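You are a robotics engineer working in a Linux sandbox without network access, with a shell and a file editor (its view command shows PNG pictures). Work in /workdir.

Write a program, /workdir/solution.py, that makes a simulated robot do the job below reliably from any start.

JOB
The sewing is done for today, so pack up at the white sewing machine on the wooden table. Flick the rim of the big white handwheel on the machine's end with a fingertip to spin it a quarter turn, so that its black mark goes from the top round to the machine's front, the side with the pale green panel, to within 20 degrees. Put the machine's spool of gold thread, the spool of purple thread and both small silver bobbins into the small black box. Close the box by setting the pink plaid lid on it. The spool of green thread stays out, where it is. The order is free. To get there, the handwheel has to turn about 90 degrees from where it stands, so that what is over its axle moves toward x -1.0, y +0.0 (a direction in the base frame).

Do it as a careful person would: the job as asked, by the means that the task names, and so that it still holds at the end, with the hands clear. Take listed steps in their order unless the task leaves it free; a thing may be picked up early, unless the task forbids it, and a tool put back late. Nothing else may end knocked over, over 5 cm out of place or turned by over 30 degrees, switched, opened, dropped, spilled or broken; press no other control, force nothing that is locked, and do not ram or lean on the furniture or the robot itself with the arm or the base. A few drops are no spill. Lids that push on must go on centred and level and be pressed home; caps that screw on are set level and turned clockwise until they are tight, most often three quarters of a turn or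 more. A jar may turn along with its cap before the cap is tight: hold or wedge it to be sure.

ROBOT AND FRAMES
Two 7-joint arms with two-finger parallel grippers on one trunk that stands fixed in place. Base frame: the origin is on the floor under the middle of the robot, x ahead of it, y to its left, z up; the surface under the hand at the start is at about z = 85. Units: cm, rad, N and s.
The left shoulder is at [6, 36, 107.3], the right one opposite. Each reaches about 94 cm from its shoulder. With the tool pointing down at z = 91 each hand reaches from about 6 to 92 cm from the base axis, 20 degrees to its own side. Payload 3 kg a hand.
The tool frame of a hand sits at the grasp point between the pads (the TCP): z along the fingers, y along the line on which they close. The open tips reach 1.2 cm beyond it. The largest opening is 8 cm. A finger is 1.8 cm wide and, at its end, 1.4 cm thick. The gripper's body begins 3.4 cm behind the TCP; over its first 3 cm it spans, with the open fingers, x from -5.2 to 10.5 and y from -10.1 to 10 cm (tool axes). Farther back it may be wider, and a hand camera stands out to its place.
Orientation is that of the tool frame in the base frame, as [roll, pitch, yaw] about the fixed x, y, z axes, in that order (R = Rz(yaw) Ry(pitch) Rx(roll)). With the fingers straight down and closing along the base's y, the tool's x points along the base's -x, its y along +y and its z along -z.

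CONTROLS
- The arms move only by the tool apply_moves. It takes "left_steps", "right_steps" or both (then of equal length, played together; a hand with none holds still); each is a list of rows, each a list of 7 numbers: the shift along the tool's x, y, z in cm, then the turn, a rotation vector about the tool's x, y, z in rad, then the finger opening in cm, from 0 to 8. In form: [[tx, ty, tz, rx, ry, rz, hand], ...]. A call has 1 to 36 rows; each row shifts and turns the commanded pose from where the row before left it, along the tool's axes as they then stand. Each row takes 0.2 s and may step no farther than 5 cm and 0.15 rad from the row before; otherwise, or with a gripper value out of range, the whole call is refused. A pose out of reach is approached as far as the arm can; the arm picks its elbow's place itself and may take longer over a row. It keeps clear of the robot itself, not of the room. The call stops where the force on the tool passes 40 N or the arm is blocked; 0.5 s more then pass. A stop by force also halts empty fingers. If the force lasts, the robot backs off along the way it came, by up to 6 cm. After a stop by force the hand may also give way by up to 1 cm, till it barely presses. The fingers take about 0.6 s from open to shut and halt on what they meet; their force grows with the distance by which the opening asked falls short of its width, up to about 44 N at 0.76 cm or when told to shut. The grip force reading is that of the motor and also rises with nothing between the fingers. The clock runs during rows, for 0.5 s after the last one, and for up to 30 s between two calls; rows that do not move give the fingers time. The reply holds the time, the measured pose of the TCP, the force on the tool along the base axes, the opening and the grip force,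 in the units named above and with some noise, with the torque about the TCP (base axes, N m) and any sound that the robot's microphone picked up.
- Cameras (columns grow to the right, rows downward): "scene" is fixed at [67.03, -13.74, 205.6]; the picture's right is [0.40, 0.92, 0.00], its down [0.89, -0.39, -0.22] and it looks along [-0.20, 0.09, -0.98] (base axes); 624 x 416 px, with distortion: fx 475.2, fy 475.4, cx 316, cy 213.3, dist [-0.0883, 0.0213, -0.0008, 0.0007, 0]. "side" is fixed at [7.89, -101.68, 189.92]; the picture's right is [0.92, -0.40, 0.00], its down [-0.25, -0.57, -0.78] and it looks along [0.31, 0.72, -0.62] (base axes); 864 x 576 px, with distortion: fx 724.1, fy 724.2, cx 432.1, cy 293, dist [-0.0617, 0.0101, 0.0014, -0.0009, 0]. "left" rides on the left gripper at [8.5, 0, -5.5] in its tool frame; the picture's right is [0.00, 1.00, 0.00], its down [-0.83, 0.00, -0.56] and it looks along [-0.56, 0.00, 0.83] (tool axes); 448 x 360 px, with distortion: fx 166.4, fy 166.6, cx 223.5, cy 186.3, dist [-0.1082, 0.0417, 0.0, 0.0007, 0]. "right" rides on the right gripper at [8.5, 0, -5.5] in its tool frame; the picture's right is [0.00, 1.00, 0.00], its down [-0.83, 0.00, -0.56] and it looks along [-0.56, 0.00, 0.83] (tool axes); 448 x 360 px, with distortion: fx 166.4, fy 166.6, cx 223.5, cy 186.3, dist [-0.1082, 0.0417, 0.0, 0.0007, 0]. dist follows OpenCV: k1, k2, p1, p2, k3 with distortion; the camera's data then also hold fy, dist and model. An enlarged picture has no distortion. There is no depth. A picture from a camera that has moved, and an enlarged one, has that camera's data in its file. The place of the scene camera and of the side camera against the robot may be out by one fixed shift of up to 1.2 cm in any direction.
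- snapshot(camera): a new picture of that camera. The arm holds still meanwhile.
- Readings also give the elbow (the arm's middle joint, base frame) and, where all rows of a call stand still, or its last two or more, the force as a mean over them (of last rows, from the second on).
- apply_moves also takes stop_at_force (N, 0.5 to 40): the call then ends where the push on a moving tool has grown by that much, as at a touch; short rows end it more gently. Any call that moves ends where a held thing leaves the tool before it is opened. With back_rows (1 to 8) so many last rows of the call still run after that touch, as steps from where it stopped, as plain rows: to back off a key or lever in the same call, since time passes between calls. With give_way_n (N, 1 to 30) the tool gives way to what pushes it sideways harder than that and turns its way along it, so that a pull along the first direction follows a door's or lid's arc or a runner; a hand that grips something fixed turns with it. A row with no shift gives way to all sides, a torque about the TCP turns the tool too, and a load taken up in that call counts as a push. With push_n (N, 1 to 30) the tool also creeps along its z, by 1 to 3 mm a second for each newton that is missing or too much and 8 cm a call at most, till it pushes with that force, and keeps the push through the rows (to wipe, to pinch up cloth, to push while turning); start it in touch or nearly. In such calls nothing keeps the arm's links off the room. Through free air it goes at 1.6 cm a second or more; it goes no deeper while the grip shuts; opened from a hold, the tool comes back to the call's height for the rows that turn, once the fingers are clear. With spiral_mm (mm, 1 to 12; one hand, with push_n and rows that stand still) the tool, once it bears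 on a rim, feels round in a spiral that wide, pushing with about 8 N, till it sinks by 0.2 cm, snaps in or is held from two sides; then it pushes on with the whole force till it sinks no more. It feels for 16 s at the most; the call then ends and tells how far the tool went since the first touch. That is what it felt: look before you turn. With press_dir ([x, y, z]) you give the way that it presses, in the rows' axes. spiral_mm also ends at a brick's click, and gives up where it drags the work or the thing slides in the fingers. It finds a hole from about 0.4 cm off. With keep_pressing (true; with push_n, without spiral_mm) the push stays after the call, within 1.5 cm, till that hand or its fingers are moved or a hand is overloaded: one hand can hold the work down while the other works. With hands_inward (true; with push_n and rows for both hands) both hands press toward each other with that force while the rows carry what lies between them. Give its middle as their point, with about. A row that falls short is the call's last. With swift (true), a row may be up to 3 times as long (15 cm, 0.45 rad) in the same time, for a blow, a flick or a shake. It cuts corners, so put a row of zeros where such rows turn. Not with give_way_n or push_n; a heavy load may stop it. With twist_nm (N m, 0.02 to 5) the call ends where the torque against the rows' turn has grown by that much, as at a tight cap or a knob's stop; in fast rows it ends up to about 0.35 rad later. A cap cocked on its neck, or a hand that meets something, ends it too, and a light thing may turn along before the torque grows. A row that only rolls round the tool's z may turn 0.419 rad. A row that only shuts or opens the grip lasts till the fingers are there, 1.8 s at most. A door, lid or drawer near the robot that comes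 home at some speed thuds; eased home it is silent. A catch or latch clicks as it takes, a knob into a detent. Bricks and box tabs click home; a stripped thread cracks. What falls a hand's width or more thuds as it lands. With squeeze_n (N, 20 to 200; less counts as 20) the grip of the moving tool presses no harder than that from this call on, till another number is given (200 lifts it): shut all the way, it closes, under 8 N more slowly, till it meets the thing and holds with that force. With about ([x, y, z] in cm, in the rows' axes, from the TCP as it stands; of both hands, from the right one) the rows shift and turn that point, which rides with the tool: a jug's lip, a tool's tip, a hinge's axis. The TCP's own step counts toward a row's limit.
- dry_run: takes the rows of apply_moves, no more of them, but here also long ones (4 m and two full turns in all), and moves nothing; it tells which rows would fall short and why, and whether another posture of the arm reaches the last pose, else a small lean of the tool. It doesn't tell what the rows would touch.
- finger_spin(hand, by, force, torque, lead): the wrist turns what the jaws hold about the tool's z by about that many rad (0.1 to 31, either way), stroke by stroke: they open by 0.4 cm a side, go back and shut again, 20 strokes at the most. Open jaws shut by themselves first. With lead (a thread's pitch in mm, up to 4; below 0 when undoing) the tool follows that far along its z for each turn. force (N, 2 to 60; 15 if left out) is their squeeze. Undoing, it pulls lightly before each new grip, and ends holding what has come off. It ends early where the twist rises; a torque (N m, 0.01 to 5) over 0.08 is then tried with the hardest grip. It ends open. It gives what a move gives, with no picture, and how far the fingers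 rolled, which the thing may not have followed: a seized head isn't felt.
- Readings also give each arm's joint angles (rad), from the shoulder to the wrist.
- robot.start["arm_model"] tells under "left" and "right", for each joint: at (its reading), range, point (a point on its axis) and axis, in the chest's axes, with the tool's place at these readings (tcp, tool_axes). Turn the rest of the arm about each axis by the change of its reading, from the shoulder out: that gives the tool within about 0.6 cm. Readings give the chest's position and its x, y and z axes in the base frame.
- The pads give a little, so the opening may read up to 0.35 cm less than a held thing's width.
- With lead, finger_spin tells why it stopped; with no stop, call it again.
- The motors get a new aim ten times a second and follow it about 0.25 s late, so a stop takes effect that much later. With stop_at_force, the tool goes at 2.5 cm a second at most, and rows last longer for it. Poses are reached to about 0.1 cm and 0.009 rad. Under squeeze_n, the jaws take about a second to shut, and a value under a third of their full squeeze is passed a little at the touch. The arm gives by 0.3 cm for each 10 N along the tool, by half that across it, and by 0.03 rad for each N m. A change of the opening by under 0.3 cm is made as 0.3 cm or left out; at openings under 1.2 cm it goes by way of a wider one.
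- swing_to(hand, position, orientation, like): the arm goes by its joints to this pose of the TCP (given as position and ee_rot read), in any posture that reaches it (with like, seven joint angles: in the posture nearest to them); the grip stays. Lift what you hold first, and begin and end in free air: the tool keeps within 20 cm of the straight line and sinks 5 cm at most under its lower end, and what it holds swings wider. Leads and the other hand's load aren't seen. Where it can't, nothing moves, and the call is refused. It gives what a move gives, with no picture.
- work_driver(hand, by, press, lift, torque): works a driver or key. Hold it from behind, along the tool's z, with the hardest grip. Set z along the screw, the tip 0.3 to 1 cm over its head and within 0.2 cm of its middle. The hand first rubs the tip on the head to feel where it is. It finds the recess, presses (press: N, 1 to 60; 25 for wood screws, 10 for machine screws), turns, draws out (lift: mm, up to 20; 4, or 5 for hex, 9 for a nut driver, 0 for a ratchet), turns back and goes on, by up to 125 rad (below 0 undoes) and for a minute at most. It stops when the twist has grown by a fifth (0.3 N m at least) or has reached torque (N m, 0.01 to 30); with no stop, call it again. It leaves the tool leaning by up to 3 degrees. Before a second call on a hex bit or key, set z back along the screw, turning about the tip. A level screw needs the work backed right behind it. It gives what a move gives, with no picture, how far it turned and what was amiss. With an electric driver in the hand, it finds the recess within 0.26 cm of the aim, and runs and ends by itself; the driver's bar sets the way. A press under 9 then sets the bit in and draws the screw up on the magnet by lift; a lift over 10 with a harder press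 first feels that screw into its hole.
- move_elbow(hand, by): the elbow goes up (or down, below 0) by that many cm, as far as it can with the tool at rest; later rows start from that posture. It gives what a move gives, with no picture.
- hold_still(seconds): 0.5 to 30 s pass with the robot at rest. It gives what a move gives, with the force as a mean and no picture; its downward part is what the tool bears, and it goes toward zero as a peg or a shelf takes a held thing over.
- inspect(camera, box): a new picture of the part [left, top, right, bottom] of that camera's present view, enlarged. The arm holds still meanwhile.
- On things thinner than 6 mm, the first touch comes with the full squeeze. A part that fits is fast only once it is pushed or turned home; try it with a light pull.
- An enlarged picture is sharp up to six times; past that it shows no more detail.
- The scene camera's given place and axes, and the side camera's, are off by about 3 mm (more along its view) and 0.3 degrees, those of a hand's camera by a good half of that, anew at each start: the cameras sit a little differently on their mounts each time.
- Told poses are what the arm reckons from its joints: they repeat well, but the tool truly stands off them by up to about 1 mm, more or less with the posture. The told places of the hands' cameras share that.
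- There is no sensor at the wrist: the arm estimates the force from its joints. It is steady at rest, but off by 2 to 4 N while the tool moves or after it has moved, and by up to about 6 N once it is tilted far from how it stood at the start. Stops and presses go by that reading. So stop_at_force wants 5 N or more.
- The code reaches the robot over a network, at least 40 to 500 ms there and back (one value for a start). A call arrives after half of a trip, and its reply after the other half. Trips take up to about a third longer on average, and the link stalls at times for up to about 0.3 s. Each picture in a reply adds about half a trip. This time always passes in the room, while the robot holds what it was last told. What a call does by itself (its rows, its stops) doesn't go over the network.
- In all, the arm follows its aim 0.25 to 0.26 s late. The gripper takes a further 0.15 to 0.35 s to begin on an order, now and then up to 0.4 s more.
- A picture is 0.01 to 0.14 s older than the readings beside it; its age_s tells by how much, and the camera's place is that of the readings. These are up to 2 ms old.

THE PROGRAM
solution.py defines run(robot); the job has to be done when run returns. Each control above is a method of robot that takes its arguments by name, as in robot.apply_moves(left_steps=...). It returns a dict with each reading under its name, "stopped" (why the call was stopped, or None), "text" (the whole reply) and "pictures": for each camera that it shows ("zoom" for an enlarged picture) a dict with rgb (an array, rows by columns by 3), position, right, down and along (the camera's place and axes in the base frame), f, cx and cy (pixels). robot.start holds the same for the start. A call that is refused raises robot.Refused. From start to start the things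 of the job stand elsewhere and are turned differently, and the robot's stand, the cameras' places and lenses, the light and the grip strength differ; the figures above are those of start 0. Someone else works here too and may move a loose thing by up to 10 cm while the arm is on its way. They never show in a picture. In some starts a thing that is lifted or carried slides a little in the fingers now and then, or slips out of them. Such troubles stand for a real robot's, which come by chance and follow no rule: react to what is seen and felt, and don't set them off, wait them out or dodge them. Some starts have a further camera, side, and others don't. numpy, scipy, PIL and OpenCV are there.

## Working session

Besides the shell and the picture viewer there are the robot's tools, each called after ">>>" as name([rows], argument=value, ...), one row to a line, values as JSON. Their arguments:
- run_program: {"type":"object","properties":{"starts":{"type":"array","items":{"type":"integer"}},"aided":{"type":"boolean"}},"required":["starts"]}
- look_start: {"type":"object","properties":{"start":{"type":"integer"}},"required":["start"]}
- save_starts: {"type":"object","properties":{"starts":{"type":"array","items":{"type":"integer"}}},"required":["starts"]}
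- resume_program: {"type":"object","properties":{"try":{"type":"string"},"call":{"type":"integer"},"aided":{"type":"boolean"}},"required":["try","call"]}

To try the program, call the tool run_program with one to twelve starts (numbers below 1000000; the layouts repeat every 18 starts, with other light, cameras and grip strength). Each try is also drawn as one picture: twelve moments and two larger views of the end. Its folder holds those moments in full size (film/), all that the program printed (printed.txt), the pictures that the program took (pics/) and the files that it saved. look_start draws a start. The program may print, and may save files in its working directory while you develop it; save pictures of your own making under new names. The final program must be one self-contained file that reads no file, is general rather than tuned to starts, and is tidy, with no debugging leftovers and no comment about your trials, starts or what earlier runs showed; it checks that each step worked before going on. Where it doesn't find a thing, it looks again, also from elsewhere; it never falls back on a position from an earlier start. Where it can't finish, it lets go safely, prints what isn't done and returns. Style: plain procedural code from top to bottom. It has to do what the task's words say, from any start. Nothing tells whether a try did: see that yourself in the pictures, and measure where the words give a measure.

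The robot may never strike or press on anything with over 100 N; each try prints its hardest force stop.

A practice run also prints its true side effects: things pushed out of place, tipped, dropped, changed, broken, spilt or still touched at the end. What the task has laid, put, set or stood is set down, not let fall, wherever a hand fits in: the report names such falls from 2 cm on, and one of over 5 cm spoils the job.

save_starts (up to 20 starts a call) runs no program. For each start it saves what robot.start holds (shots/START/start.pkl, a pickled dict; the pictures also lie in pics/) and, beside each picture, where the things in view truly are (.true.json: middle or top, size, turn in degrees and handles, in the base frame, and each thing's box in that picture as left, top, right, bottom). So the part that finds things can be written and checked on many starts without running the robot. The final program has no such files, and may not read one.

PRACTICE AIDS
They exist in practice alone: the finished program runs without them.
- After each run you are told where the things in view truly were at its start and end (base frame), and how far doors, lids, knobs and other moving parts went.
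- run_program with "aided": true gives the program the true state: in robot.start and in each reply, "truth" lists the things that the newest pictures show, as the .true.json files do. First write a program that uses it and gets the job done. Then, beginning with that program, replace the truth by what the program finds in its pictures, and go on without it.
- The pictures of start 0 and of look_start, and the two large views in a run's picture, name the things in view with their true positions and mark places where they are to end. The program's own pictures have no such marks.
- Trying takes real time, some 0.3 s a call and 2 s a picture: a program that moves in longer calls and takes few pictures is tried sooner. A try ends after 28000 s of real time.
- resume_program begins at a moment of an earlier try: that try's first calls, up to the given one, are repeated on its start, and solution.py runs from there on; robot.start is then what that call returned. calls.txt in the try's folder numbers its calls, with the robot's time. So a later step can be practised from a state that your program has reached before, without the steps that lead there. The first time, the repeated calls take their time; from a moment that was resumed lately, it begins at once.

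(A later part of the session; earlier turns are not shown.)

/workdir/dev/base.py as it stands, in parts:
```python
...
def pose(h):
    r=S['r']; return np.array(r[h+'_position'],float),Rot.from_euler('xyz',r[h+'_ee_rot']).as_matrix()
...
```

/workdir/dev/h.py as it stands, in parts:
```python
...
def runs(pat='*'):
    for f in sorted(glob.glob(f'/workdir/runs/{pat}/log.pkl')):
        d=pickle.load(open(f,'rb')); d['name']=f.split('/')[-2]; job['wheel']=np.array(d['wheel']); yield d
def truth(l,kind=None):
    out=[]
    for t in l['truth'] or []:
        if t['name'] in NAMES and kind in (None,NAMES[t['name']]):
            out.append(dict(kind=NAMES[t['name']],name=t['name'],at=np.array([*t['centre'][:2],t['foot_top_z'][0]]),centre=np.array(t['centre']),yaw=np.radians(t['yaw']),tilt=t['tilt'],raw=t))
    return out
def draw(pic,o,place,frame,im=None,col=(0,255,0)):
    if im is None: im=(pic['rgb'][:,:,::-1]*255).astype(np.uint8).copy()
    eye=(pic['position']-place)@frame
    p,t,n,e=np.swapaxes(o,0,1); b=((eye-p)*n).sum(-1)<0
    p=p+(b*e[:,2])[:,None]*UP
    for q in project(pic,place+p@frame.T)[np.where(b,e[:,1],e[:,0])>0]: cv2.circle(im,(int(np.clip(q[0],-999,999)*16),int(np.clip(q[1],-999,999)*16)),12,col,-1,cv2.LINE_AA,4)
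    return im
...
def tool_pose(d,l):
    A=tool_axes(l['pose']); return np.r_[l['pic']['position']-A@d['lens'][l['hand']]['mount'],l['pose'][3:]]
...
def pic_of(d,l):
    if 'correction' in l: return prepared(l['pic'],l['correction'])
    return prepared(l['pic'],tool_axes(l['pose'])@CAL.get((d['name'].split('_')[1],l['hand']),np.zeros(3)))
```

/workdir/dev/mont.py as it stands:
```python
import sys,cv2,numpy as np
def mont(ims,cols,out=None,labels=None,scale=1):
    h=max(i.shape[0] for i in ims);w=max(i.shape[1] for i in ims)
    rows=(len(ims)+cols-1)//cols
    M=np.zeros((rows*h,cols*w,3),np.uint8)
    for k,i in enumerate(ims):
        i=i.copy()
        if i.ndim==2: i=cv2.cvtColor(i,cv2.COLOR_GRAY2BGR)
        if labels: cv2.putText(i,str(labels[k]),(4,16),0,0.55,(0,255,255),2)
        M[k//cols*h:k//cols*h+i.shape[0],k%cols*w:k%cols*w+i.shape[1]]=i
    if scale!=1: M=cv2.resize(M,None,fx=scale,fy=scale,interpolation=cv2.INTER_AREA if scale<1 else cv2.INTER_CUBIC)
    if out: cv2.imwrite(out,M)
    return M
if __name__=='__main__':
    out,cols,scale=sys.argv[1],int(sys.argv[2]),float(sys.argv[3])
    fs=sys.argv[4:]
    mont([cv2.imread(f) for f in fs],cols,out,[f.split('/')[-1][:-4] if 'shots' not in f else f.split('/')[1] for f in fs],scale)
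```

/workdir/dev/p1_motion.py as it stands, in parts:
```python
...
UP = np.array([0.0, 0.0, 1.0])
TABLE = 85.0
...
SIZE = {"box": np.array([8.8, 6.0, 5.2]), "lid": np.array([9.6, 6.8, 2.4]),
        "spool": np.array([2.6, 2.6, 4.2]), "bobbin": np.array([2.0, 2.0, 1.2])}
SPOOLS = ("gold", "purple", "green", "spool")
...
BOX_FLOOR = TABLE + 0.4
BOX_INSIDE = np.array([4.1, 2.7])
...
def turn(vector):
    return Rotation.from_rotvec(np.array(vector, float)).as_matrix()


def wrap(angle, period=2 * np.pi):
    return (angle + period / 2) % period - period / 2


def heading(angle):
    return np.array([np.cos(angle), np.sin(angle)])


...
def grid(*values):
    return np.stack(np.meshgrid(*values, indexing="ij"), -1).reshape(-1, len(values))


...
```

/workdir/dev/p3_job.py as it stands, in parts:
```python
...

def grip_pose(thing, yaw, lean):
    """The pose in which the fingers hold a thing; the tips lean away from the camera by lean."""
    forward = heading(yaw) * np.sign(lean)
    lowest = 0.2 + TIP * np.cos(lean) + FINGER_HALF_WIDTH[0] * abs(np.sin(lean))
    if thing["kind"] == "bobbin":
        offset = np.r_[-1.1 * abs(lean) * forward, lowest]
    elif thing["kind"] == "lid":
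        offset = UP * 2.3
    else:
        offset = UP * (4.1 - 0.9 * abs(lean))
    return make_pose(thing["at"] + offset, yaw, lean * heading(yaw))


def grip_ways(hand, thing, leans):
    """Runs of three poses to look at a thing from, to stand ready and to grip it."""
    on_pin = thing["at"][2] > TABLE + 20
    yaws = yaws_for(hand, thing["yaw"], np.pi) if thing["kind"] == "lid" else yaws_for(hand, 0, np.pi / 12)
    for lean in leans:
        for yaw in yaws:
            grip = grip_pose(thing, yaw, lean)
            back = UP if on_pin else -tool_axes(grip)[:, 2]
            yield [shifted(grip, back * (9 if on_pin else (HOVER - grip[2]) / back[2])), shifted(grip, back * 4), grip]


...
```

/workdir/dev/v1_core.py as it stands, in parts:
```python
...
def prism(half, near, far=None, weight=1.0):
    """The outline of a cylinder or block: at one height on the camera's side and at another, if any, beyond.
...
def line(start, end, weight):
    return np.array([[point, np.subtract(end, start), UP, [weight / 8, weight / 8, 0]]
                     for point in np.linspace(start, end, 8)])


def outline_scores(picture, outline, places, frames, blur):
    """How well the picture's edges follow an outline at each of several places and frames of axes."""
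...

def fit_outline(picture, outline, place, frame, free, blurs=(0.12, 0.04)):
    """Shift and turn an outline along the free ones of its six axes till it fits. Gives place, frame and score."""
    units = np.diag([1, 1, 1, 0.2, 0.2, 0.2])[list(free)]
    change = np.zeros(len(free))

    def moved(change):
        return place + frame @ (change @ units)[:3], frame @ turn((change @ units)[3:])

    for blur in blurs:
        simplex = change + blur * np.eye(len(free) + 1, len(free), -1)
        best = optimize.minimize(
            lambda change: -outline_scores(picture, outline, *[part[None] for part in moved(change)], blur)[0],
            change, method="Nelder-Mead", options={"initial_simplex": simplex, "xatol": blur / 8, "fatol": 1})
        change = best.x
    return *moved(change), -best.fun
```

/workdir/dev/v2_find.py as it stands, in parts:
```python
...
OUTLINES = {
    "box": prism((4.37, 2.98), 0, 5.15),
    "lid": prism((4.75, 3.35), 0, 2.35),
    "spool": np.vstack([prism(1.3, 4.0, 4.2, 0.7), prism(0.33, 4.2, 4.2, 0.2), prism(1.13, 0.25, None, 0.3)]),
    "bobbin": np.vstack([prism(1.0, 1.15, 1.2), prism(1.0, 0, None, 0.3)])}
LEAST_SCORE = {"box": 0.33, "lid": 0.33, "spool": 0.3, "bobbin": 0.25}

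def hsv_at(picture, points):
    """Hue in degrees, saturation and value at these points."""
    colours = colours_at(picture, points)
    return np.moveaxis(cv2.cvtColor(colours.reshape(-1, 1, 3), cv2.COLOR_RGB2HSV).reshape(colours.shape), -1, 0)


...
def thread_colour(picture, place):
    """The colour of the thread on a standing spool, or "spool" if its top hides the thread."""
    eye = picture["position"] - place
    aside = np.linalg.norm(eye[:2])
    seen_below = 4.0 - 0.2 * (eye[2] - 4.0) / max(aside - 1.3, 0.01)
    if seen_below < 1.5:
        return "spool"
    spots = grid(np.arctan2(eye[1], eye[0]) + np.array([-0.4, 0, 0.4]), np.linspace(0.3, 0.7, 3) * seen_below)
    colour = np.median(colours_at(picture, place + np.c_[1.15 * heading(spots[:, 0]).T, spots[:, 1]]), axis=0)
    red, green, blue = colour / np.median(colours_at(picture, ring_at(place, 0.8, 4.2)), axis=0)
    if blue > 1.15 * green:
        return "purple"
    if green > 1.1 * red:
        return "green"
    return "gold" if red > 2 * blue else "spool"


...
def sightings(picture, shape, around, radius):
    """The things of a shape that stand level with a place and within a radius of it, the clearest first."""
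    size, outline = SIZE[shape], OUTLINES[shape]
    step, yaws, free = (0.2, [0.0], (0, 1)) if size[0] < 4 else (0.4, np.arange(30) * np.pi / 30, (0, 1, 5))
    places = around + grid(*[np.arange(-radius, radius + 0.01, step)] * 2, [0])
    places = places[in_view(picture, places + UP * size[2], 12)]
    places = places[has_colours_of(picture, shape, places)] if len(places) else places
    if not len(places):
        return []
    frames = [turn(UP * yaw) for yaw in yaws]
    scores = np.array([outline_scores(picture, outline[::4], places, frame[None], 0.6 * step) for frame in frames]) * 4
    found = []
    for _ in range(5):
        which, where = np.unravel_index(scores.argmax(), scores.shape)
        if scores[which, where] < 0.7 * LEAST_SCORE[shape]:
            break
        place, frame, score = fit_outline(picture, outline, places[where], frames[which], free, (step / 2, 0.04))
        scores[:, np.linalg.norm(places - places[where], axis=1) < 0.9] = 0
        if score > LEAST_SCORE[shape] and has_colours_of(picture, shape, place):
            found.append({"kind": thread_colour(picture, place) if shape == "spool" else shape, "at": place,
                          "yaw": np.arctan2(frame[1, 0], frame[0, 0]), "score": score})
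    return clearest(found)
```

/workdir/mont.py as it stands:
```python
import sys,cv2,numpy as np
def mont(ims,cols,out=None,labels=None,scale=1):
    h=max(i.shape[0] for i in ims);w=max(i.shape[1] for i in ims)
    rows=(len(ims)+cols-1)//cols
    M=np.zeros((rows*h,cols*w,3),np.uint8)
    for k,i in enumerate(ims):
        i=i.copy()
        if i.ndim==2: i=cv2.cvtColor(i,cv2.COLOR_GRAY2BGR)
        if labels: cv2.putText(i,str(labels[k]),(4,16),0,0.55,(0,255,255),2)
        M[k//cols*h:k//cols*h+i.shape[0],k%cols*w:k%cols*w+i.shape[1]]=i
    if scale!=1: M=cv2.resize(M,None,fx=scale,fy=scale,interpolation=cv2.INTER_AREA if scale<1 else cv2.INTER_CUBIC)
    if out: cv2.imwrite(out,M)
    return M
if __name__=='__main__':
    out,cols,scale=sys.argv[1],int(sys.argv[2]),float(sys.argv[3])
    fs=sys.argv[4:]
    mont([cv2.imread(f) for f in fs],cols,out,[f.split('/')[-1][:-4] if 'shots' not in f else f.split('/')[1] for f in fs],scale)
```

```bash
cd /workdir && cat >> dev/v2_find.py <<'E'


def box_contents(picture, box):
    """The spools and bobbins that are seen to stand in the box."""
    items = []
    for shape in ("spool", "bobbin"):
        for item in sightings(picture, shape, box["at"] + UP * (BOX_FLOOR - TABLE), 3.8):
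            place = (item["at"] - box["at"]) @ turn(UP * box["yaw"])
            if (np.abs(place[:2]) < BOX_INSIDE - 0.6).all() and all(
                    np.linalg.norm(place - other["at"]) > 1.6 for other in items):
                items.append({"kind": shape, "at": place})
    return items


def held_fit(picture, pose, kind, width):
    """The place of its foot, the axes and the score of a thing between upright fingers."""
    shape, level = "spool" if kind in SPOOLS else kind, turn(UP * pose[3])
    outline = OUTLINES[shape]
    if shape == "lid":
        scale = min(width, 6.8) / 6.8
        outline = np.vstack([prism((4.75 * scale, 3.35 * scale), 0, 2.35), line([-4.7 * scale, -3, 2.35], [-4.7 * scale, 3, 2.35], 0.15)])
    hang = grip_pose({"kind": kind, "at": np.zeros(3)}, 0, 0)[2]
    places = pose[:3] + grid(np.arange(-1.6, 1.61, 0.1), [0], np.arange(-1.6, 0.41, 0.1) - hang) @ level.T
    frames = [level @ turn([0, pitch, 0]) for pitch in (0, -0.08, 0.08, -0.16, 0.16)]
    scores = np.array([outline_scores(picture, outline[::2], places, frame[None], 0.08) for frame in frames])
    which, where = np.unravel_index(scores.argmax(), scores.shape)
    return fit_outline(picture, outline, places[where], frames[which], (0, 1, 2, 4, 5) if shape == "lid" else (0, 1, 2, 4), (0.08, 0.04, 0.04))
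E
cat >> dev/h.py <<'E'
s_=open('/workdir/dev/p3_job.py').read(); exec(s_[s_.index('def grip_pose'):s_.index('def grip_ways')],G)
E
cat > dev/ev_close.py <<'E'
exec(open('/workdir/dev/h.py').read())
import collections
R=collections.defaultdict(list); bad=[]
for d in runs(sys.argv[1]):
    for i,l in enumerate(d['log']):
        if not l['tag'].startswith('again'): continue
        k=l['tag'].split()[-1]; shape='spool' if k in SPOOLS else k; pic=pic_of(d,l)
        T=[t for t in truth(l,shape) if t['tilt']<3 and np.linalg.norm((t['at']-l['point'])[:2])<(13 if 'wide' in l['tag'] else 1.5)]
        if not T: continue
        t=min(T,key=lambda t:np.linalg.norm((t['at']-l['point'])[:2])); t0=time.time()
        F=sightings(pic,shape,np.r_[l['point'][:2],t['at'][2]]+[0.13,-0.27,0],13 if 'wide' in l['tag'] else 2.5)
        if not F or np.linalg.norm(F[0]['at']-t['at'])>0.45 or F[0]['kind']!=k: print('BAD',d['name'],i,l['tag'],t['at'],[(f['kind'],f['at'],round(f['score'],2)) for f in F]); bad.append(draw(pic,OUTLINES[shape],t['at'],turn(UP*t['yaw']))); continue
        R[k+(' pin' if t['at'][2]>100 else '')].append([F[0]['score'],np.linalg.norm(F[0]['at']-t['at']),abs(np.degrees(wrap(F[0]['yaw']-t['yaw'],np.pi)))*(k in('box','lid')),time.time()-t0])
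        if k=='box':
            C=box_contents(pic,F[0]); Fm=turn(UP*F[0]['yaw'])
            TC=[(u['kind'],(u['at']-t['at'])@Fm) for u in truth(l) if u['kind'] in('spool','bobbin') and (np.abs((u['at']-t['at'])@Fm)<[4.3,3,3]).all()]
            for kk,p in TC:
                e=min([np.linalg.norm((c['at']-p)[:2]) for c in C if c['kind']==kk]+[9])
                if e<0.5: R['in '+kk].append([0,e,0,0])
                else: R['missed %s with %d spools'%(kk,sum(a=='spool' for a,_ in TC))].append([0,0,0,0])
                if e>=0.5 and (kk=='spool' or not any(a=='spool' for a,_ in TC)): print('CONTENT MISS',d['name'],i,kk,p); bad.append(draw(pic,OUTLINES[kk],t['at']+Fm@p,Fm))
            for c in C:
                if min([np.linalg.norm((c['at']-p)[:2]) for kk,p in TC if c['kind']==kk]+[9])>0.5: print('CONTENT FALSE',d['name'],i,c); bad.append(draw(pic,OUTLINES[c['kind']],t['at']+Fm@c['at'],Fm,col=(0,0,255)))
for k,v in R.items(): v=np.array(v); print(k,len(v),'score',np.percentile(v[:,0],[0,10,50]),'err',np.percentile(v[:,1],[50,90,100]),'yaw',v[:,2].max().round(1),'t',v[:,3].mean().round(2))
if bad: mont(bad[:16],4,'v/a.png',list(range(16)),0.8)
E
python dev/ev_close.py '01[49]*'
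```

```text
BAD 014_start10 29 again wide bobbin [52.7 21.9 85. ] [('bobbin', array([54.7 , 21.11, 85.  ]), np.float64(0.5))]
BAD 014_start10 41 again gold [ 76.5  15.  114.5] [('spool', array([ 76.4 ,  14.94, 114.5 ]), np.float64(0.43))]
BAD 014_start10 44 again gold [50.   6.9 85. ] [('spool', array([50.  ,  6.89, 85.  ]), np.float64(0.66))]
BAD 014_start10 57 again lid [40.  21.1 85. ] [('lid', array([39.5 , 21.24, 85.  ]), np.float64(0.42))]
BAD 014_start17 35 again gold [ 71.5  10.  114.5] [('spool', array([ 71.45,   9.97, 114.5 ]), np.float64(0.39))]
BAD 014_start17 38 again gold [44.9  2.  85. ] [('spool', array([44.91,  1.9 , 85.  ]), np.float64(0.66))]
BAD 014_start17 50 again lid [28.6 17.9 85. ] [('lid', array([28.33, 18.32, 85.  ]), np.float64(0.44))]
BAD 014_start17 61 again lid [28.1 17.3 85. ] [('lid', array([27.86, 17.74, 85.  ]), np.float64(0.44))]
BAD 014_start17 63 again wide lid [28.   8.9 85. ] [('lid', array([27.69,  9.55, 85.  ]), np.float64(0.43))]
BAD 014_start17 64 again lid [28.   8.5 85. ] [('lid', array([27.63,  8.83, 85.  ]), np.float64(0.44))]
BAD 014_start2 36 again gold [ 81.5  10.  114.5] []
BAD 014_start2 37 again gold [ 81.5  10.  114.5] [('spool', array([ 81.58,   9.99, 114.5 ]), np.float64(0.33))]
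BAD 014_start2 52 again lid [38.5  7.5 85. ] [('lid', array([38.46,  8.43, 85.  ]), np.float64(0.42))]
BAD 014_start6 34 again gold [ 76.5  25.  114.5] [('gold', array([ 76.68,  24.59, 114.5 ]), np.float64(0.35))]
BAD 014_start6 36 again gold [50.3 10.9 85. ] [('spool', array([50.42, 10.66, 85.  ]), np.float64(0.66))]
BAD 019_start21 40 again gold [45.1  2.9 85. ] [('spool', array([45.08,  3.07, 85.  ]), np.float64(0.66))]
BAD 019_start21 58 again wide lid [28.8 13.6 85. ] [('lid', array([28.2 , 13.04, 85.  ]), np.float64(0.43))]
BAD 019_start24 36 again gold [ 76.5  25.  114.5] [('spool', array([ 76.5 ,  24.95, 114.5 ]), np.float64(0.37))]
BAD 019_start24 39 again gold [50. 11. 85.] [('spool', array([49.97, 10.96, 85.  ]), np.float64(0.66))]
BAD 019_start26 20 again wide bobbin [39.8 26.7 85. ] [('bobbin', array([30.39, 25.73, 85.  ]), np.float64(0.57)), ('bobbin', array([27.69, 13.65, 85.  ]), np.float64(0.25))]
BAD 019_start26 41 again gold [ 71.5  10.  114.5] [('spool', array([ 71.4 ,   9.96, 114.5 ]), np.float64(0.36))]
BAD 019_start26 44 again gold [45.  10.9 85. ] [('spool', array([44.95, 10.83, 85.  ]), np.float64(0.64))]
BAD 019_start31 36 again gold [ 81.5  10.  114.5] [('spool', array([ 81.55,   9.88, 114.5 ]), np.float64(0.31))]
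BAD 019_start31 37 again gold [ 81.5  10.  114.5] [('spool', array([ 81.52,   9.85, 114.5 ]), np.float64(0.39))]
BAD 019_start31 39 again gold [55.  -1.2 85. ] [('spool', array([55.1 , -1.35, 85.  ]), np.float64(0.63))]
BAD 019_start31 55 again lid [32.6 10.  85. ] [('lid', array([32.7 , 10.62, 85.  ]), np.float64(0.48))]
BAD 019_start31 61 again box [ 37.  -12.1  85. ] []
BAD 019_start31 62 again wide box [ 37.  -12.1  85. ] []
bobbin 49 score [0.48 0.52 0.58] err [0.1  0.26 0.42] yaw 0.0 t 0.07
box 100 score [0.53 0.57 0.65] err [0.09 0.22 0.34] yaw 0.8 t 0.16
in bobbin 159 score [0. 0. 0.] err [0.05 0.08 0.12] yaw 0.0 t 0.0
gold pin 9 score [0.34 0.37 0.42] err [0.15 0.3  0.36] yaw 0.0 t 0.07
gold 11 score [0.58 0.59 0.62] err [0.14 0.24 0.25] yaw 0.0 t 0.07
in spool 56 score [0. 0. 0.] err [0.06 0.09 0.12] yaw 0.0 t 0.0
purple 18 score [0.56 0.58 0.64] err [0.1  0.22 0.39] yaw 0.0 t 0.07
lid 29 score [0.5  0.54 0.58] err [0.09 0.15 0.3 ] yaw 0.7 t 0.18
missed bobbin with 2 spools 5 score [0. 0. 0.] err [0. 0. 0.] yaw 0 t 0.0
```

```bash
cd /workdir && python - <<'E'
s=open('dev/v1_core.py').read()
s=s.replace('''def fit_outline(''','''def best_pose(picture, outline, places, frames, blur):
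    scores = np.array([outline_scores(picture, outline, places, frame[None], blur) for frame in frames])
    which, where = np.unravel_index(scores.argmax(), scores.shape)
    return places[where], frames[which]


def fit_outline(''').replace("blurs=(0.12, 0.04)","blurs=(0.08, 0.04)")
open('dev/v1_core.py','w').write(s)
s=open('dev/v2_find.py').read()
s=s.replace('''        place, frame, score = fit_outline(picture, outline, places[where], frames[which], free, (step / 2, 0.04))
''','''        place, frame, _ = fit_outline(picture, outline, places[where], frames[which], free, [step / 2])
        nearby = place + grid(*[np.linspace(-2.5, 2.5, 21) * step] * 2, [0])
        place, frame, score = fit_outline(picture, outline, *best_pose(picture, outline, nearby, [frame], 0.06), free, [0.04])
''')
s=s.replace('''    scores = np.array([outline_scores(picture, outline[::2], places, frame[None], 0.08) for frame in frames])
    which, where = np.unravel_index(scores.argmax(), scores.shape)
    return fit_outline(picture, outline, places[where], frames[which],''','''    return fit_outline(picture, outline, *best_pose(picture, outline[::2], places, frames, 0.08),''')
s=s.replace("if blue > 1.15 * green:","if blue > 1.1 * green:").replace("if green > 1.1 * red:","if green > 1.05 * red:").replace("red > 2 * blue","red > 1.4 * blue").replace('"spool": 0.3,','"spool": 0.25,')
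s=s.replace("np.array([-0.4, 0, 0.4])","np.linspace(-0.7, 0.7, 5)")
open('dev/v2_find.py','w').write(s)
E
python dev/ev_close.py '01[49]*'
cat > /tmp/t8.py <<'E'
exec(open('/workdir/dev/h.py').read())
FR=turn([np.pi/2,0,0]); ims=[]
for d in runs('01[49]*'):
    for l in [l for l in d['log'] if l['tag']=='wheel'][:2]:
        pic=pic_of(d,l); t=[t for t in l['truth'] if t['name']=='handwheel'][0]; W=np.array(t['centre'])
        def f(v): return -outline_scores(pic,prism(v[0],v[1],v[2]),(W+[v[3],0,v[4]])[None],FR[None],0.05)[0]
        O=prism(3.5,-0.5,0.5)
        p,F,s=fit_outline(pic,O,W,FR,(0,1),(0.15,0.05)); p2,F,s2=fit_outline(pic,O,p,FR,(0,1,2),(0.08,0.04))
        print(d['name'],(d['name'].split('_')[1],'right') in CAL,p-W,round(s,2),p2-W,round(s2,2))
    if len(ims)<4: ims.append(draw(pic,O,p,FR))
mont(ims,4,'v/a.png')
E
python /tmp/t8.py
```

```text
BAD 014_start10 29 again wide bobbin [52.7 21.9 85. ] [('bobbin', array([54.7 , 21.11, 85.  ]), np.float64(0.5))]
BAD 014_start17 63 again wide lid [28.   8.9 85. ] [('lid', array([27.7 ,  9.55, 85.  ]), np.float64(0.43))]
BAD 019_start21 58 again wide lid [28.8 13.6 85. ] [('lid', array([28.18, 13.03, 85.  ]), np.float64(0.43))]
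BAD 019_start26 20 again wide bobbin [39.8 26.7 85. ] [('bobbin', array([30.39, 25.73, 85.  ]), np.float64(0.57)), ('bobbin', array([27.69, 13.65, 85.  ]), np.float64(0.25))]
BAD 019_start31 61 again box [ 37.  -12.1  85. ] []
BAD 019_start31 62 again wide box [ 37.  -12.1  85. ] []
bobbin 49 score [0.48 0.52 0.58] err [0.1  0.26 0.42] yaw 0.0 t 0.12
box 100 score [0.53 0.57 0.65] err [0.09 0.22 0.33] yaw 0.8 t 0.22
in bobbin 159 score [0. 0. 0.] err [0.05 0.08 0.12] yaw 0.0 t 0.0
gold pin 18 score [0.29 0.32 0.39] err [0.11 0.31 0.45] yaw 0.0 t 0.13
gold 18 score [0.58 0.59 0.63] err [0.13 0.24 0.27] yaw 0.0 t 0.12
in spool 56 score [0. 0. 0.] err [0.06 0.09 0.12] yaw 0.0 t 0.0
purple 18 score [0.56 0.58 0.64] err [0.1  0.22 0.39] yaw 0.0 t 0.11
lid 35 score [0.5  0.54 0.57] err [0.1  0.22 0.31] yaw 0.7 t 0.24
missed bobbin with 2 spools 5 score [0. 0. 0.] err [0. 0. 0.] yaw 0 t 0.0
014_start10 True [ 0.18  0.   -0.06] 0.23 [-0.14 -1.    0.12] 0.43
014_start10 True [ 0.18  0.   -0.05] 0.22 [-0.17 -1.02  0.1 ] 0.42
014_start17 True [ 0.    0.   -0.14] 0.22 [-0.32 -0.91 -0.02] 0.36
014_start17 True [ 0.01  0.   -0.19] 0.22 [-0.3  -0.92 -0.05] 0.36
014_start2 True [-0.15  0.   -0.18] 0.25 [-0.47 -0.89 -0.06] 0.41
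014_start2 True [ 0.04  0.   -0.16] 0.22 [-0.45 -0.89 -0.13] 0.44
014_start6 True [ 0.53  0.   -0.34] 0.28 [ 0.48 -0.08 -0.3 ] 0.23
014_start6 True [-0.03  0.   -0.07] 0.26 [-0.31 -0.84  0.07] 0.43
019_start21 True [-0.01  0.    0.01] 0.25 [-0.31 -0.88  0.16] 0.4
019_start21 True [ 0.    0.   -0.01] 0.25 [-0.3  -0.85  0.12] 0.38
019_start22 True [-0.03  0.   -0.14] 0.23 [-0.29 -0.8  -0.01] 0.37
019_start22 True [-0.05  0.   -0.18] 0.24 [-0.32 -0.77 -0.05] 0.39
019_start23 True [-0.1   0.    0.02] 0.26 [-0.39 -0.9   0.17] 0.44
019_start23 True [-0.11  0.   -0.02] 0.25 [-0.4  -0.91  0.14] 0.42
019_start24 True [-0.39  0.   -0.01] 0.35 [-0.57 -0.51  0.06] 0.42
019_start24 True [-0.36  0.    0.01] 0.35 [-0.53 -0.5   0.09] 0.43
019_start26 True [ 0.25  0.   -0.19] 0.24 [-0.3  -0.63 -0.08] 0.38
019_start26 True [-0.13  0.   -0.21] 0.29 [-0.32 -0.55 -0.13] 0.36
019_start31 True [-0.15  0.   -0.11] 0.29 [-0.39 -0.69 -0.02] 0.38
019_start31 True [-0.16  0.   -0.15] 0.29 [-0.41 -0.7  -0.05] 0.37
```

View /workdir/v/a.png

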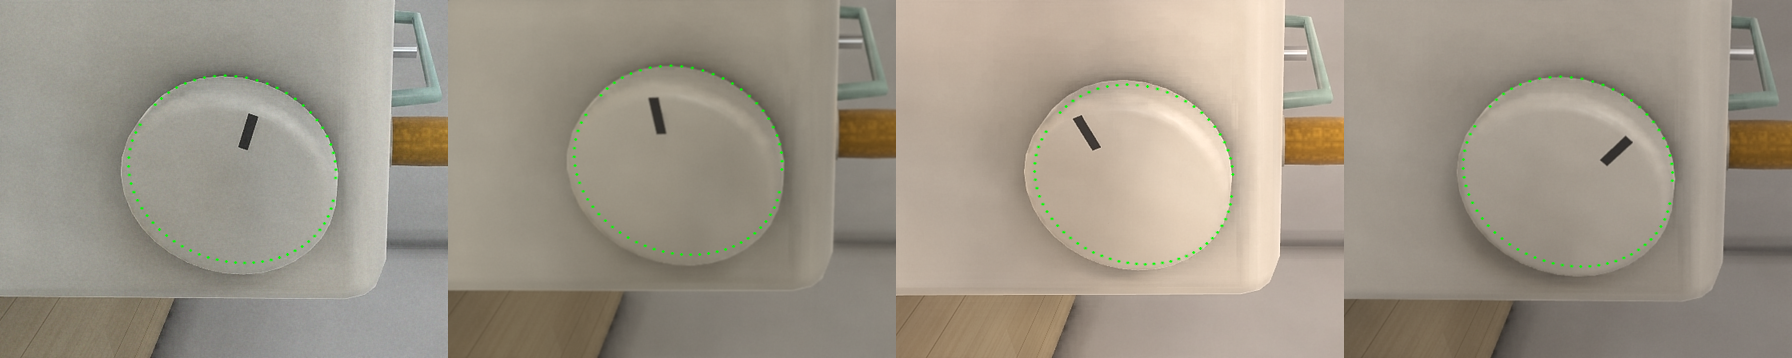

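```bash
cd /workdir && cat > /tmp/t9.py <<'E'
exec(open('/workdir/dev/h.py').read())
FR=turn([np.pi/2,0,0]); P=[]
for d in runs('01[49]*'):
    for l in [l for l in d['log'] if l['tag']=='wheel'][:2]:
        t=[t for t in l['truth'] if t['name']=='handwheel'][0]; P.append((d['name'],pic_of(d,l),np.array(t['centre']),t['now']))
for near,far in((-0.9,0.9),(-0.8,0.8),(-0.7,0.8),(-0.9,0.7)):
  for r in(3.45,3.5,3.55):
    O=prism(r,near,far); E=[]
    for n,pic,W,a in P:
        p,F,s=fit_outline(pic,O,W,FR,(0,1,2),(0.12,0.05,0.04)); E.append([*(p-W),s])
    print(near,far,r,np.mean(E,0),np.std(E,0))
O=prism(3.5,-0.8,0.8)
for n,pic,W,a in P:
    p,F,s=fit_outline(pic,O,W,FR,(0,1,2),(0.12,0.05,0.04)); q,F,s2=fit_outline(pic,O,W,FR,(0,1),(0.12,0.05,0.04))
    ang=np.radians(np.arange(360)); v=hsv_at(pic,p+[0,-0.9,0]+np.array([2.3,2.6,2.9])[:,None,None]*np.c_[-np.sin(ang),0*ang,np.cos(ang)])[2].mean(0)
    dark=v<0.6*np.median(v); m=np.degrees(np.angle(np.exp(1j*ang[dark]).sum()))
    print(n,p-W,round(s,2),q-W,round(s2,2),a,m.round(1),dark.sum(),(v.min()/np.median(v)).round(2))
E
python /tmp/t9.py
cat > dev/ev_held.py <<'E'
exec(open('/workdir/dev/h.py').read())
import collections
R=collections.defaultdict(list); bad=[]
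for d in runs(sys.argv[1]):
    for i,l in enumerate(d['log']):
        if not l['tag'].startswith('held') or np.hypot(*l['pose'][4:])>0.05: continue
        k=l['tag'].split()[1]; shape='spool' if k in SPOOLS else k; pic=pic_of(d,l); pose=tool_pose(d,l); t0=time.time()
        T=[t for t in truth(l,shape) if np.linalg.norm(t['centre']-pose[:3])<4]
        p,F,s=held_fit(pic,pose,k,l['width']); c=p+F[:,2]*SIZE[shape][2]/2
        if not T: print('not held',d['name'],i,k,round(s,2)); continue
        e=(c-T[0]['centre'])@turn(UP*pose[3]); tilt=np.degrees(np.arccos(F[2,2])); dy=np.degrees(wrap(np.arctan2(F[1,0],F[0,0])-T[0]['yaw'],np.pi))*(k=='lid')
        R[shape].append([*e,tilt-T[0]['tilt'],dy,s,time.time()-t0])
        if np.linalg.norm(e)>0.4 or abs(tilt-T[0]['tilt'])>4: print('BAD',d['name'],i,k,e,round(tilt),T[0]['tilt'],round(s,2)); bad.append(draw(pic,OUTLINES[shape],p,F))
for k,v in R.items(): print(k,len(v),np.median(v,0),np.std(v,0),'min score',np.min(v,0)[5].round(2))
if bad: mont(bad[:12],4,'v/a.png',list(range(16)),0.8)
E
python dev/ev_held.py '01[49]*' | tail -40
```

```text
-0.9 0.9 3.45 [-0.08 -0.24 -0.09  0.35] [0.13 0.15 0.09 0.02]
-0.9 0.9 3.5 [ 0.03 -0.06 -0.14  0.35] [0.13 0.18 0.08 0.03]
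-0.9 0.9 3.55 [ 0.09  0.04 -0.18  0.35] [0.19 0.18 0.09 0.03]
-0.8 0.8 3.45 [-0.21 -0.48 -0.04  0.4 ] [0.11 0.16 0.09 0.02]
-0.8 0.8 3.5 [-0.07 -0.25 -0.1   0.41] [0.1  0.15 0.09 0.02]
-0.8 0.8 3.55 [ 0.06 -0.04 -0.16  0.41] [0.1  0.15 0.09 0.03]
-0.7 0.8 3.45 [-0.26 -0.53 -0.02  0.43] [0.1  0.15 0.09 0.03]
-0.7 0.8 3.5 [-0.12 -0.3  -0.08  0.43] [0.1  0.15 0.09 0.03]
-0.7 0.8 3.55 [ 0.02 -0.08 -0.14  0.44] [0.1  0.15 0.09 0.03]
-0.9 0.7 3.45 [-0.2  -0.57 -0.04  0.4 ] [0.1  0.15 0.09 0.02]
-0.9 0.7 3.5 [-0.07 -0.35 -0.1   0.41] [0.1  0.15 0.09 0.02]
-0.9 0.7 3.55 [ 0.07 -0.13 -0.16  0.41] [0.1  0.15 0.09 0.02]
014_start10 [ 0.13 -0.44 -0.01] 0.44 [0.43 0.   0.  ] 0.27 -0.0 -2.0 7 0.29
014_start10 [ 0.12 -0.45 -0.03] 0.44 [ 0.43  0.   -0.02] 0.25 68.7 68.5 6 0.28
014_start17 [-0.05 -0.38 -0.15] 0.37 [ 0.18  0.   -0.14] 0.27 -0.0 -1.5 6 0.31
014_start17 [-0.04 -0.39 -0.18] 0.36 [ 0.2   0.   -0.17] 0.26 93.4 94.5 6 0.34
014_start2 [-0.18 -0.31 -0.19] 0.42 [-0.05  0.   -0.34] 0.31 -0.0 -2.0 7 0.32
014_start2 [-0.15 -0.31 -0.27] 0.44 [-0.02  0.   -0.41] 0.31 111.2 113.0 7 0.32
014_start6 [-0.   -0.36 -0.05] 0.43 [ 0.22  0.   -0.04] 0.32 -0.0 -2.0 7 0.31
014_start6 [-0.03 -0.28 -0.05] 0.42 [ 0.14  0.   -0.05] 0.34 44.1 43.0 7 0.31
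019_start21 [-0.01 -0.31  0.02] 0.43 [0.17 0.   0.02] 0.31 -0.0 -2.0 7 0.25
019_start21 [-0.02 -0.32 -0.02] 0.41 [ 0.18  0.   -0.01] 0.31 102.2 103.0 7 0.3
019_start22 [ 0.   -0.22 -0.14] 0.39 [ 0.14  0.   -0.14] 0.29 -0.0 -2.0 7 0.28
019_start22 [-0.04 -0.21 -0.18] 0.39 [ 0.09  0.   -0.18] 0.31 101.3 103.0 7 0.29
019_start23 [-0.13 -0.36  0.04] 0.43 [0.09 0.   0.04] 0.32 -0.0 -2.0 7 0.27
019_start23 [-0.14 -0.38  0.01] 0.43 [0.1  0.   0.02] 0.3 89.1 90.0 7 0.35
019_start24 [-0.28  0.05 -0.06] 0.41 [-0.31  0.   -0.05] 0.41 -0.0 -2.0 7 0.3
019_start24 [-0.24  0.05 -0.04] 0.42 [-0.27  0.   -0.02] 0.42 98.6 100.0 7 0.32
019_start26 [-0.01 -0.07 -0.21] 0.41 [ 0.03  0.   -0.22] 0.39 -0.0 -2.0 7 0.29
019_start26 [-0.04 -0.03 -0.27] 0.38 [-0.03  0.   -0.26] 0.38 93.2 94.0 7 0.39
019_start31 [-0.11 -0.14 -0.14] 0.39 [-0.04  0.   -0.19] 0.35 -0.0 -2.0 7 0.33
019_start31 [-0.13 -0.16 -0.17] 0.38 [-0.06  0.   -0.22] 0.33 89.1 89.5 6 0.33
BAD 014_start10 58 lid [-0.49 -0.08  0.02] 1 0 0.6
BAD 014_start10 60 lid [ 0.46 -0.04  0.06] 0 0 0.63
not held 014_start17 52 lid 0.18
BAD 014_start17 66 lid [-0.36 -0.03  0.18] 1 0 0.53
not held 014_start17 68 lid 0.24
not held 014_start17 69 lid 0.24
BAD 014_start17 80 lid [ 0.66 -0.1  -0.06] 0 0 0.58
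BAD 014_start17 82 lid [ 0.6  -0.08 -0.02] 1 0 0.64
BAD 014_start2 30 bobbin [ 0.23 -0.28 -0.22] 1 1 0.52
BAD 014_start2 53 lid [-0.41  0.1  -0.02] 0 0 0.64
BAD 014_start2 55 lid [-0.4   0.05  0.06] 0 0 0.6
BAD 014_start6 21 bobbin [ 0.4  -0.09  0.06] 0 0 0.55
BAD 014_start6 23 bobbin [ 0.41 -0.06 -0.05] 0 0 0.59
BAD 014_start6 27 bobbin [ 0.47 -0.17 -0.11] 1 0 0.5
BAD 014_start6 29 bobbin [ 0.47 -0.18 -0.04] 0 0 0.55
BAD 019_start21 31 bobbin [ 0.29 -0.   -0.32] 0 0 0.51
BAD 019_start22 21 bobbin [ 0.34 -0.16 -0.16] 1 0 0.54
BAD 019_start24 28 bobbin [ 0.43 -0.01 -0.23] 0 0 0.48
not held 019_start31 63 lid 0.17
not held 019_start31 64 lid 0.17
not held 019_start31 79 lid 0.17
bobbin 38 [ 0.27 -0.02 -0.11  0.27  0.    0.57  0.16] [0.13 0.09 0.09 0.48 0.   0.08 0.02] min score 0.48
spool 36 [-0.06 -0.    0.07  1.21  0.    0.52  0.2 ] [0.09 0.11 0.07 0.49 0.   0.05 0.01] min score 0.44
lid 23 [-0.   -0.04 -0.03  0.73 -0.02  0.64  0.1 ] [0.28 0.1  0.06 0.36 0.35 0.04 0.01] min score 0.53
```

View /workdir/v/a.png

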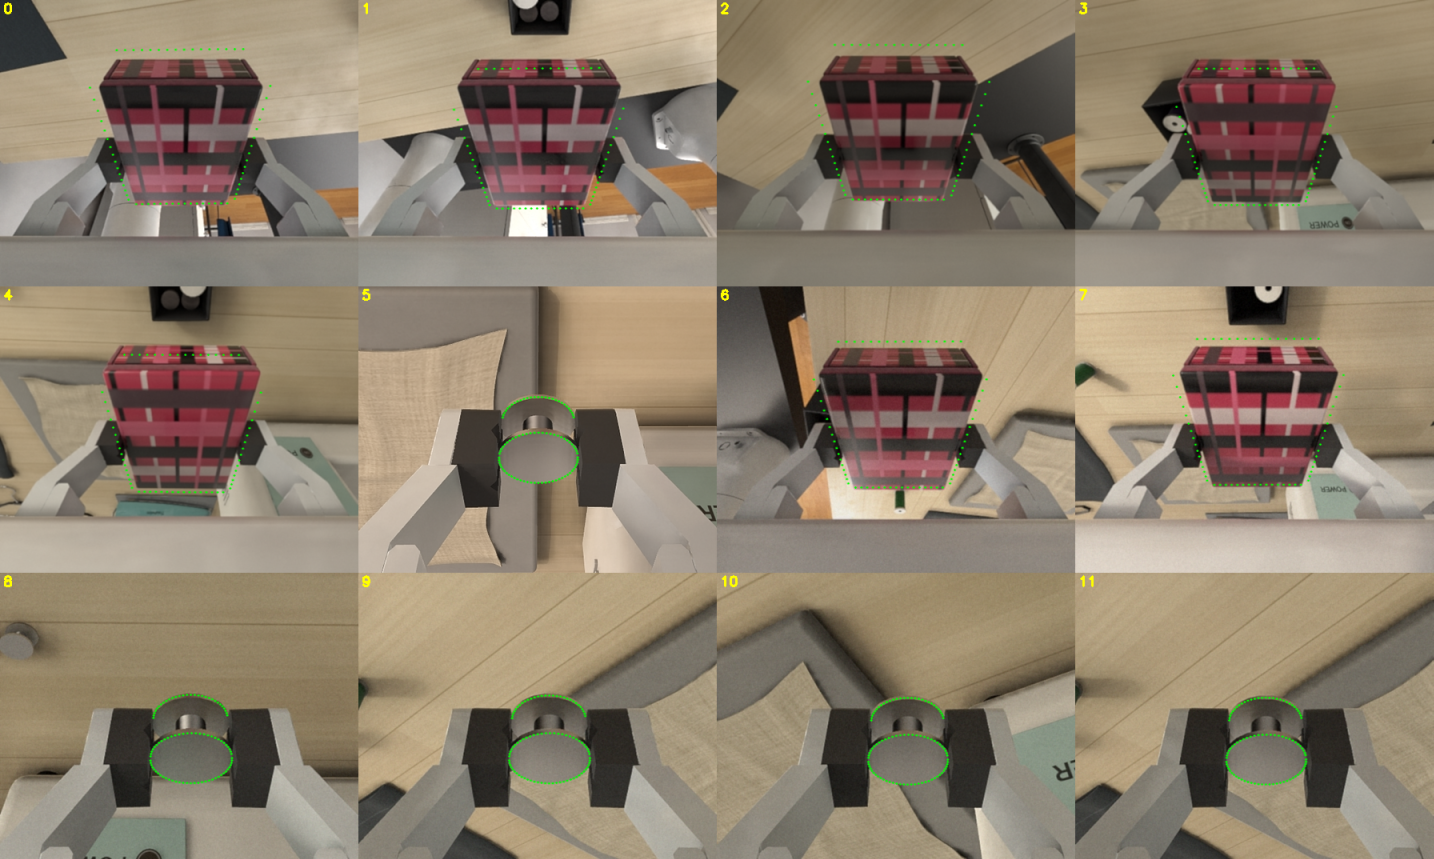

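```bash
cd /workdir && grep -h "lid width" runs/019*/printed.txt | awk '{printf "%s ",$3}'; echo; sed -i 's/prism(1.0, 1.15, 1.2), prism(1.0, 0, None, 0.3)/prism(0.975, 1.15, 1.2), prism(0.975, 0, None, 0.3)/' dev/v2_find.py; python dev/ev_held.py '019*' | tail -8
cat > /tmp/t10.py <<'E'
exec(open('/workdir/dev/h.py').read())
rng=np.random.default_rng(0); R=[]
for d in runs('019*'):
    for i,l in enumerate(d['log']):
        if l['tag']=='box near' and truth(l,'box'):
            t=truth(l,'box')[0]; pic=pic_of(d,l); yaw=l['pose'][3]+wrap(t['yaw']-l['pose'][3],np.pi/2)
            a,b=(4.35,2.97) if abs(wrap(yaw-t['yaw'],np.pi))<0.5 else (2.97,4.35)
            O=np.vstack([line([-a,-b+.4,0],[-a,b-.4,0],0.4)]+[line([-a,s*b,0.3],[-a,s*b,2.6],0.3) for s in(-1,1)])
            def sc(at): 
                return outline_scores(pic,O,at+grid(np.arange(-0.3,0.31,0.1),np.arange(-0.3,0.31,0.1),[0]),turn(UP*yaw)[None],0.08).max()
            off=[sc(t['at']+np.r_[heading(rng.uniform(0,7))*rng.uniform(1,9),0]) for _ in range(60)]
            R.append([sc(t['at']),np.max(off),np.percentile(off,95),a>3,l['pose'][2]])
        if l['tag']=='closed':
            pic=pic_of(d,l); t=truth(l,'lid')[0]; F=sightings(pic,'lid',t['at']+[0.2,0.1,0],1.5)[0]
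            p,Fr,s=fit_outline(pic,OUTLINES['lid'],F['at'],turn(UP*F['yaw']),range(6),(0.1,0.05,0.04)); print('closed',round(F['score'],2),p-t['at'],np.arccos(Fr[2,2]).round(3),round(s,2),[round(f['score'],2) for dz in(-2,-1,-0.5) for f in sightings(pic,'lid',t['at']+[0,0,dz],2)[:1]])
R=np.array(R)
for m in(0,1): print(m,np.percentile(R[R[:,3]==m,:3],[0,10,50,90,100],axis=0).T)
E
python /tmp/t10.py
```

```text
6.75 6.75 6.62 6.64 6.64 6.62 6.8 6.57 6.78 6.78 6.8 6.68 6.67 6.79 6.71 
not held 019_start31 63 lid 0.17
not held 019_start31 64 lid 0.17
not held 019_start31 79 lid 0.17
bobbin 21 [ 0.09  0.01 -0.02  0.41  0.    0.57  0.16] [0.12 0.07 0.08 0.54 0.   0.08 0.03] min score 0.47
spool 20 [-0.05  0.02  0.04  1.15  0.    0.51  0.2 ] [0.05 0.09 0.08 0.48 0.   0.06 0.03] min score 0.44
lid 16 [ 0.01 -0.03 -0.05  0.92 -0.25  0.66  0.1 ] [0.07 0.11 0.04 0.3  0.34 0.04 0.02] min score 0.58
closed 0.69 [-0.28  0.01  0.04] 0.001 0.7 [np.float64(0.45), np.float64(0.59), np.float64(0.55)]
closed 0.56 [-0.06  0.18 -0.  ] 0.015 0.56 [np.float64(0.46), np.float64(0.49), np.float64(0.46)]
closed 0.58 [-0.01  0.03  0.01] 0.021 0.58 [np.float64(0.39), np.float64(0.49), np.float64(0.46)]
closed 0.65 [0.19 0.2  0.03] 0.005 0.65 [np.float64(0.45), np.float64(0.51), np.float64(0.52)]
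closed 0.66 [-0.08 -0.1   0.  ] 0.003 0.66 [np.float64(0.51), np.float64(0.56), np.float64(0.55)]
0 [[0.52 0.56 0.62 0.69 0.73]
 [0.18 0.22 0.25 0.31 0.5 ]
 [0.12 0.16 0.22 0.25 0.26]]
1 [[0.39 0.4  0.48 0.59 0.6 ]
 [0.25 0.32 0.4  0.52 0.58]
 [0.2  0.21 0.29 0.4  0.45]]
```

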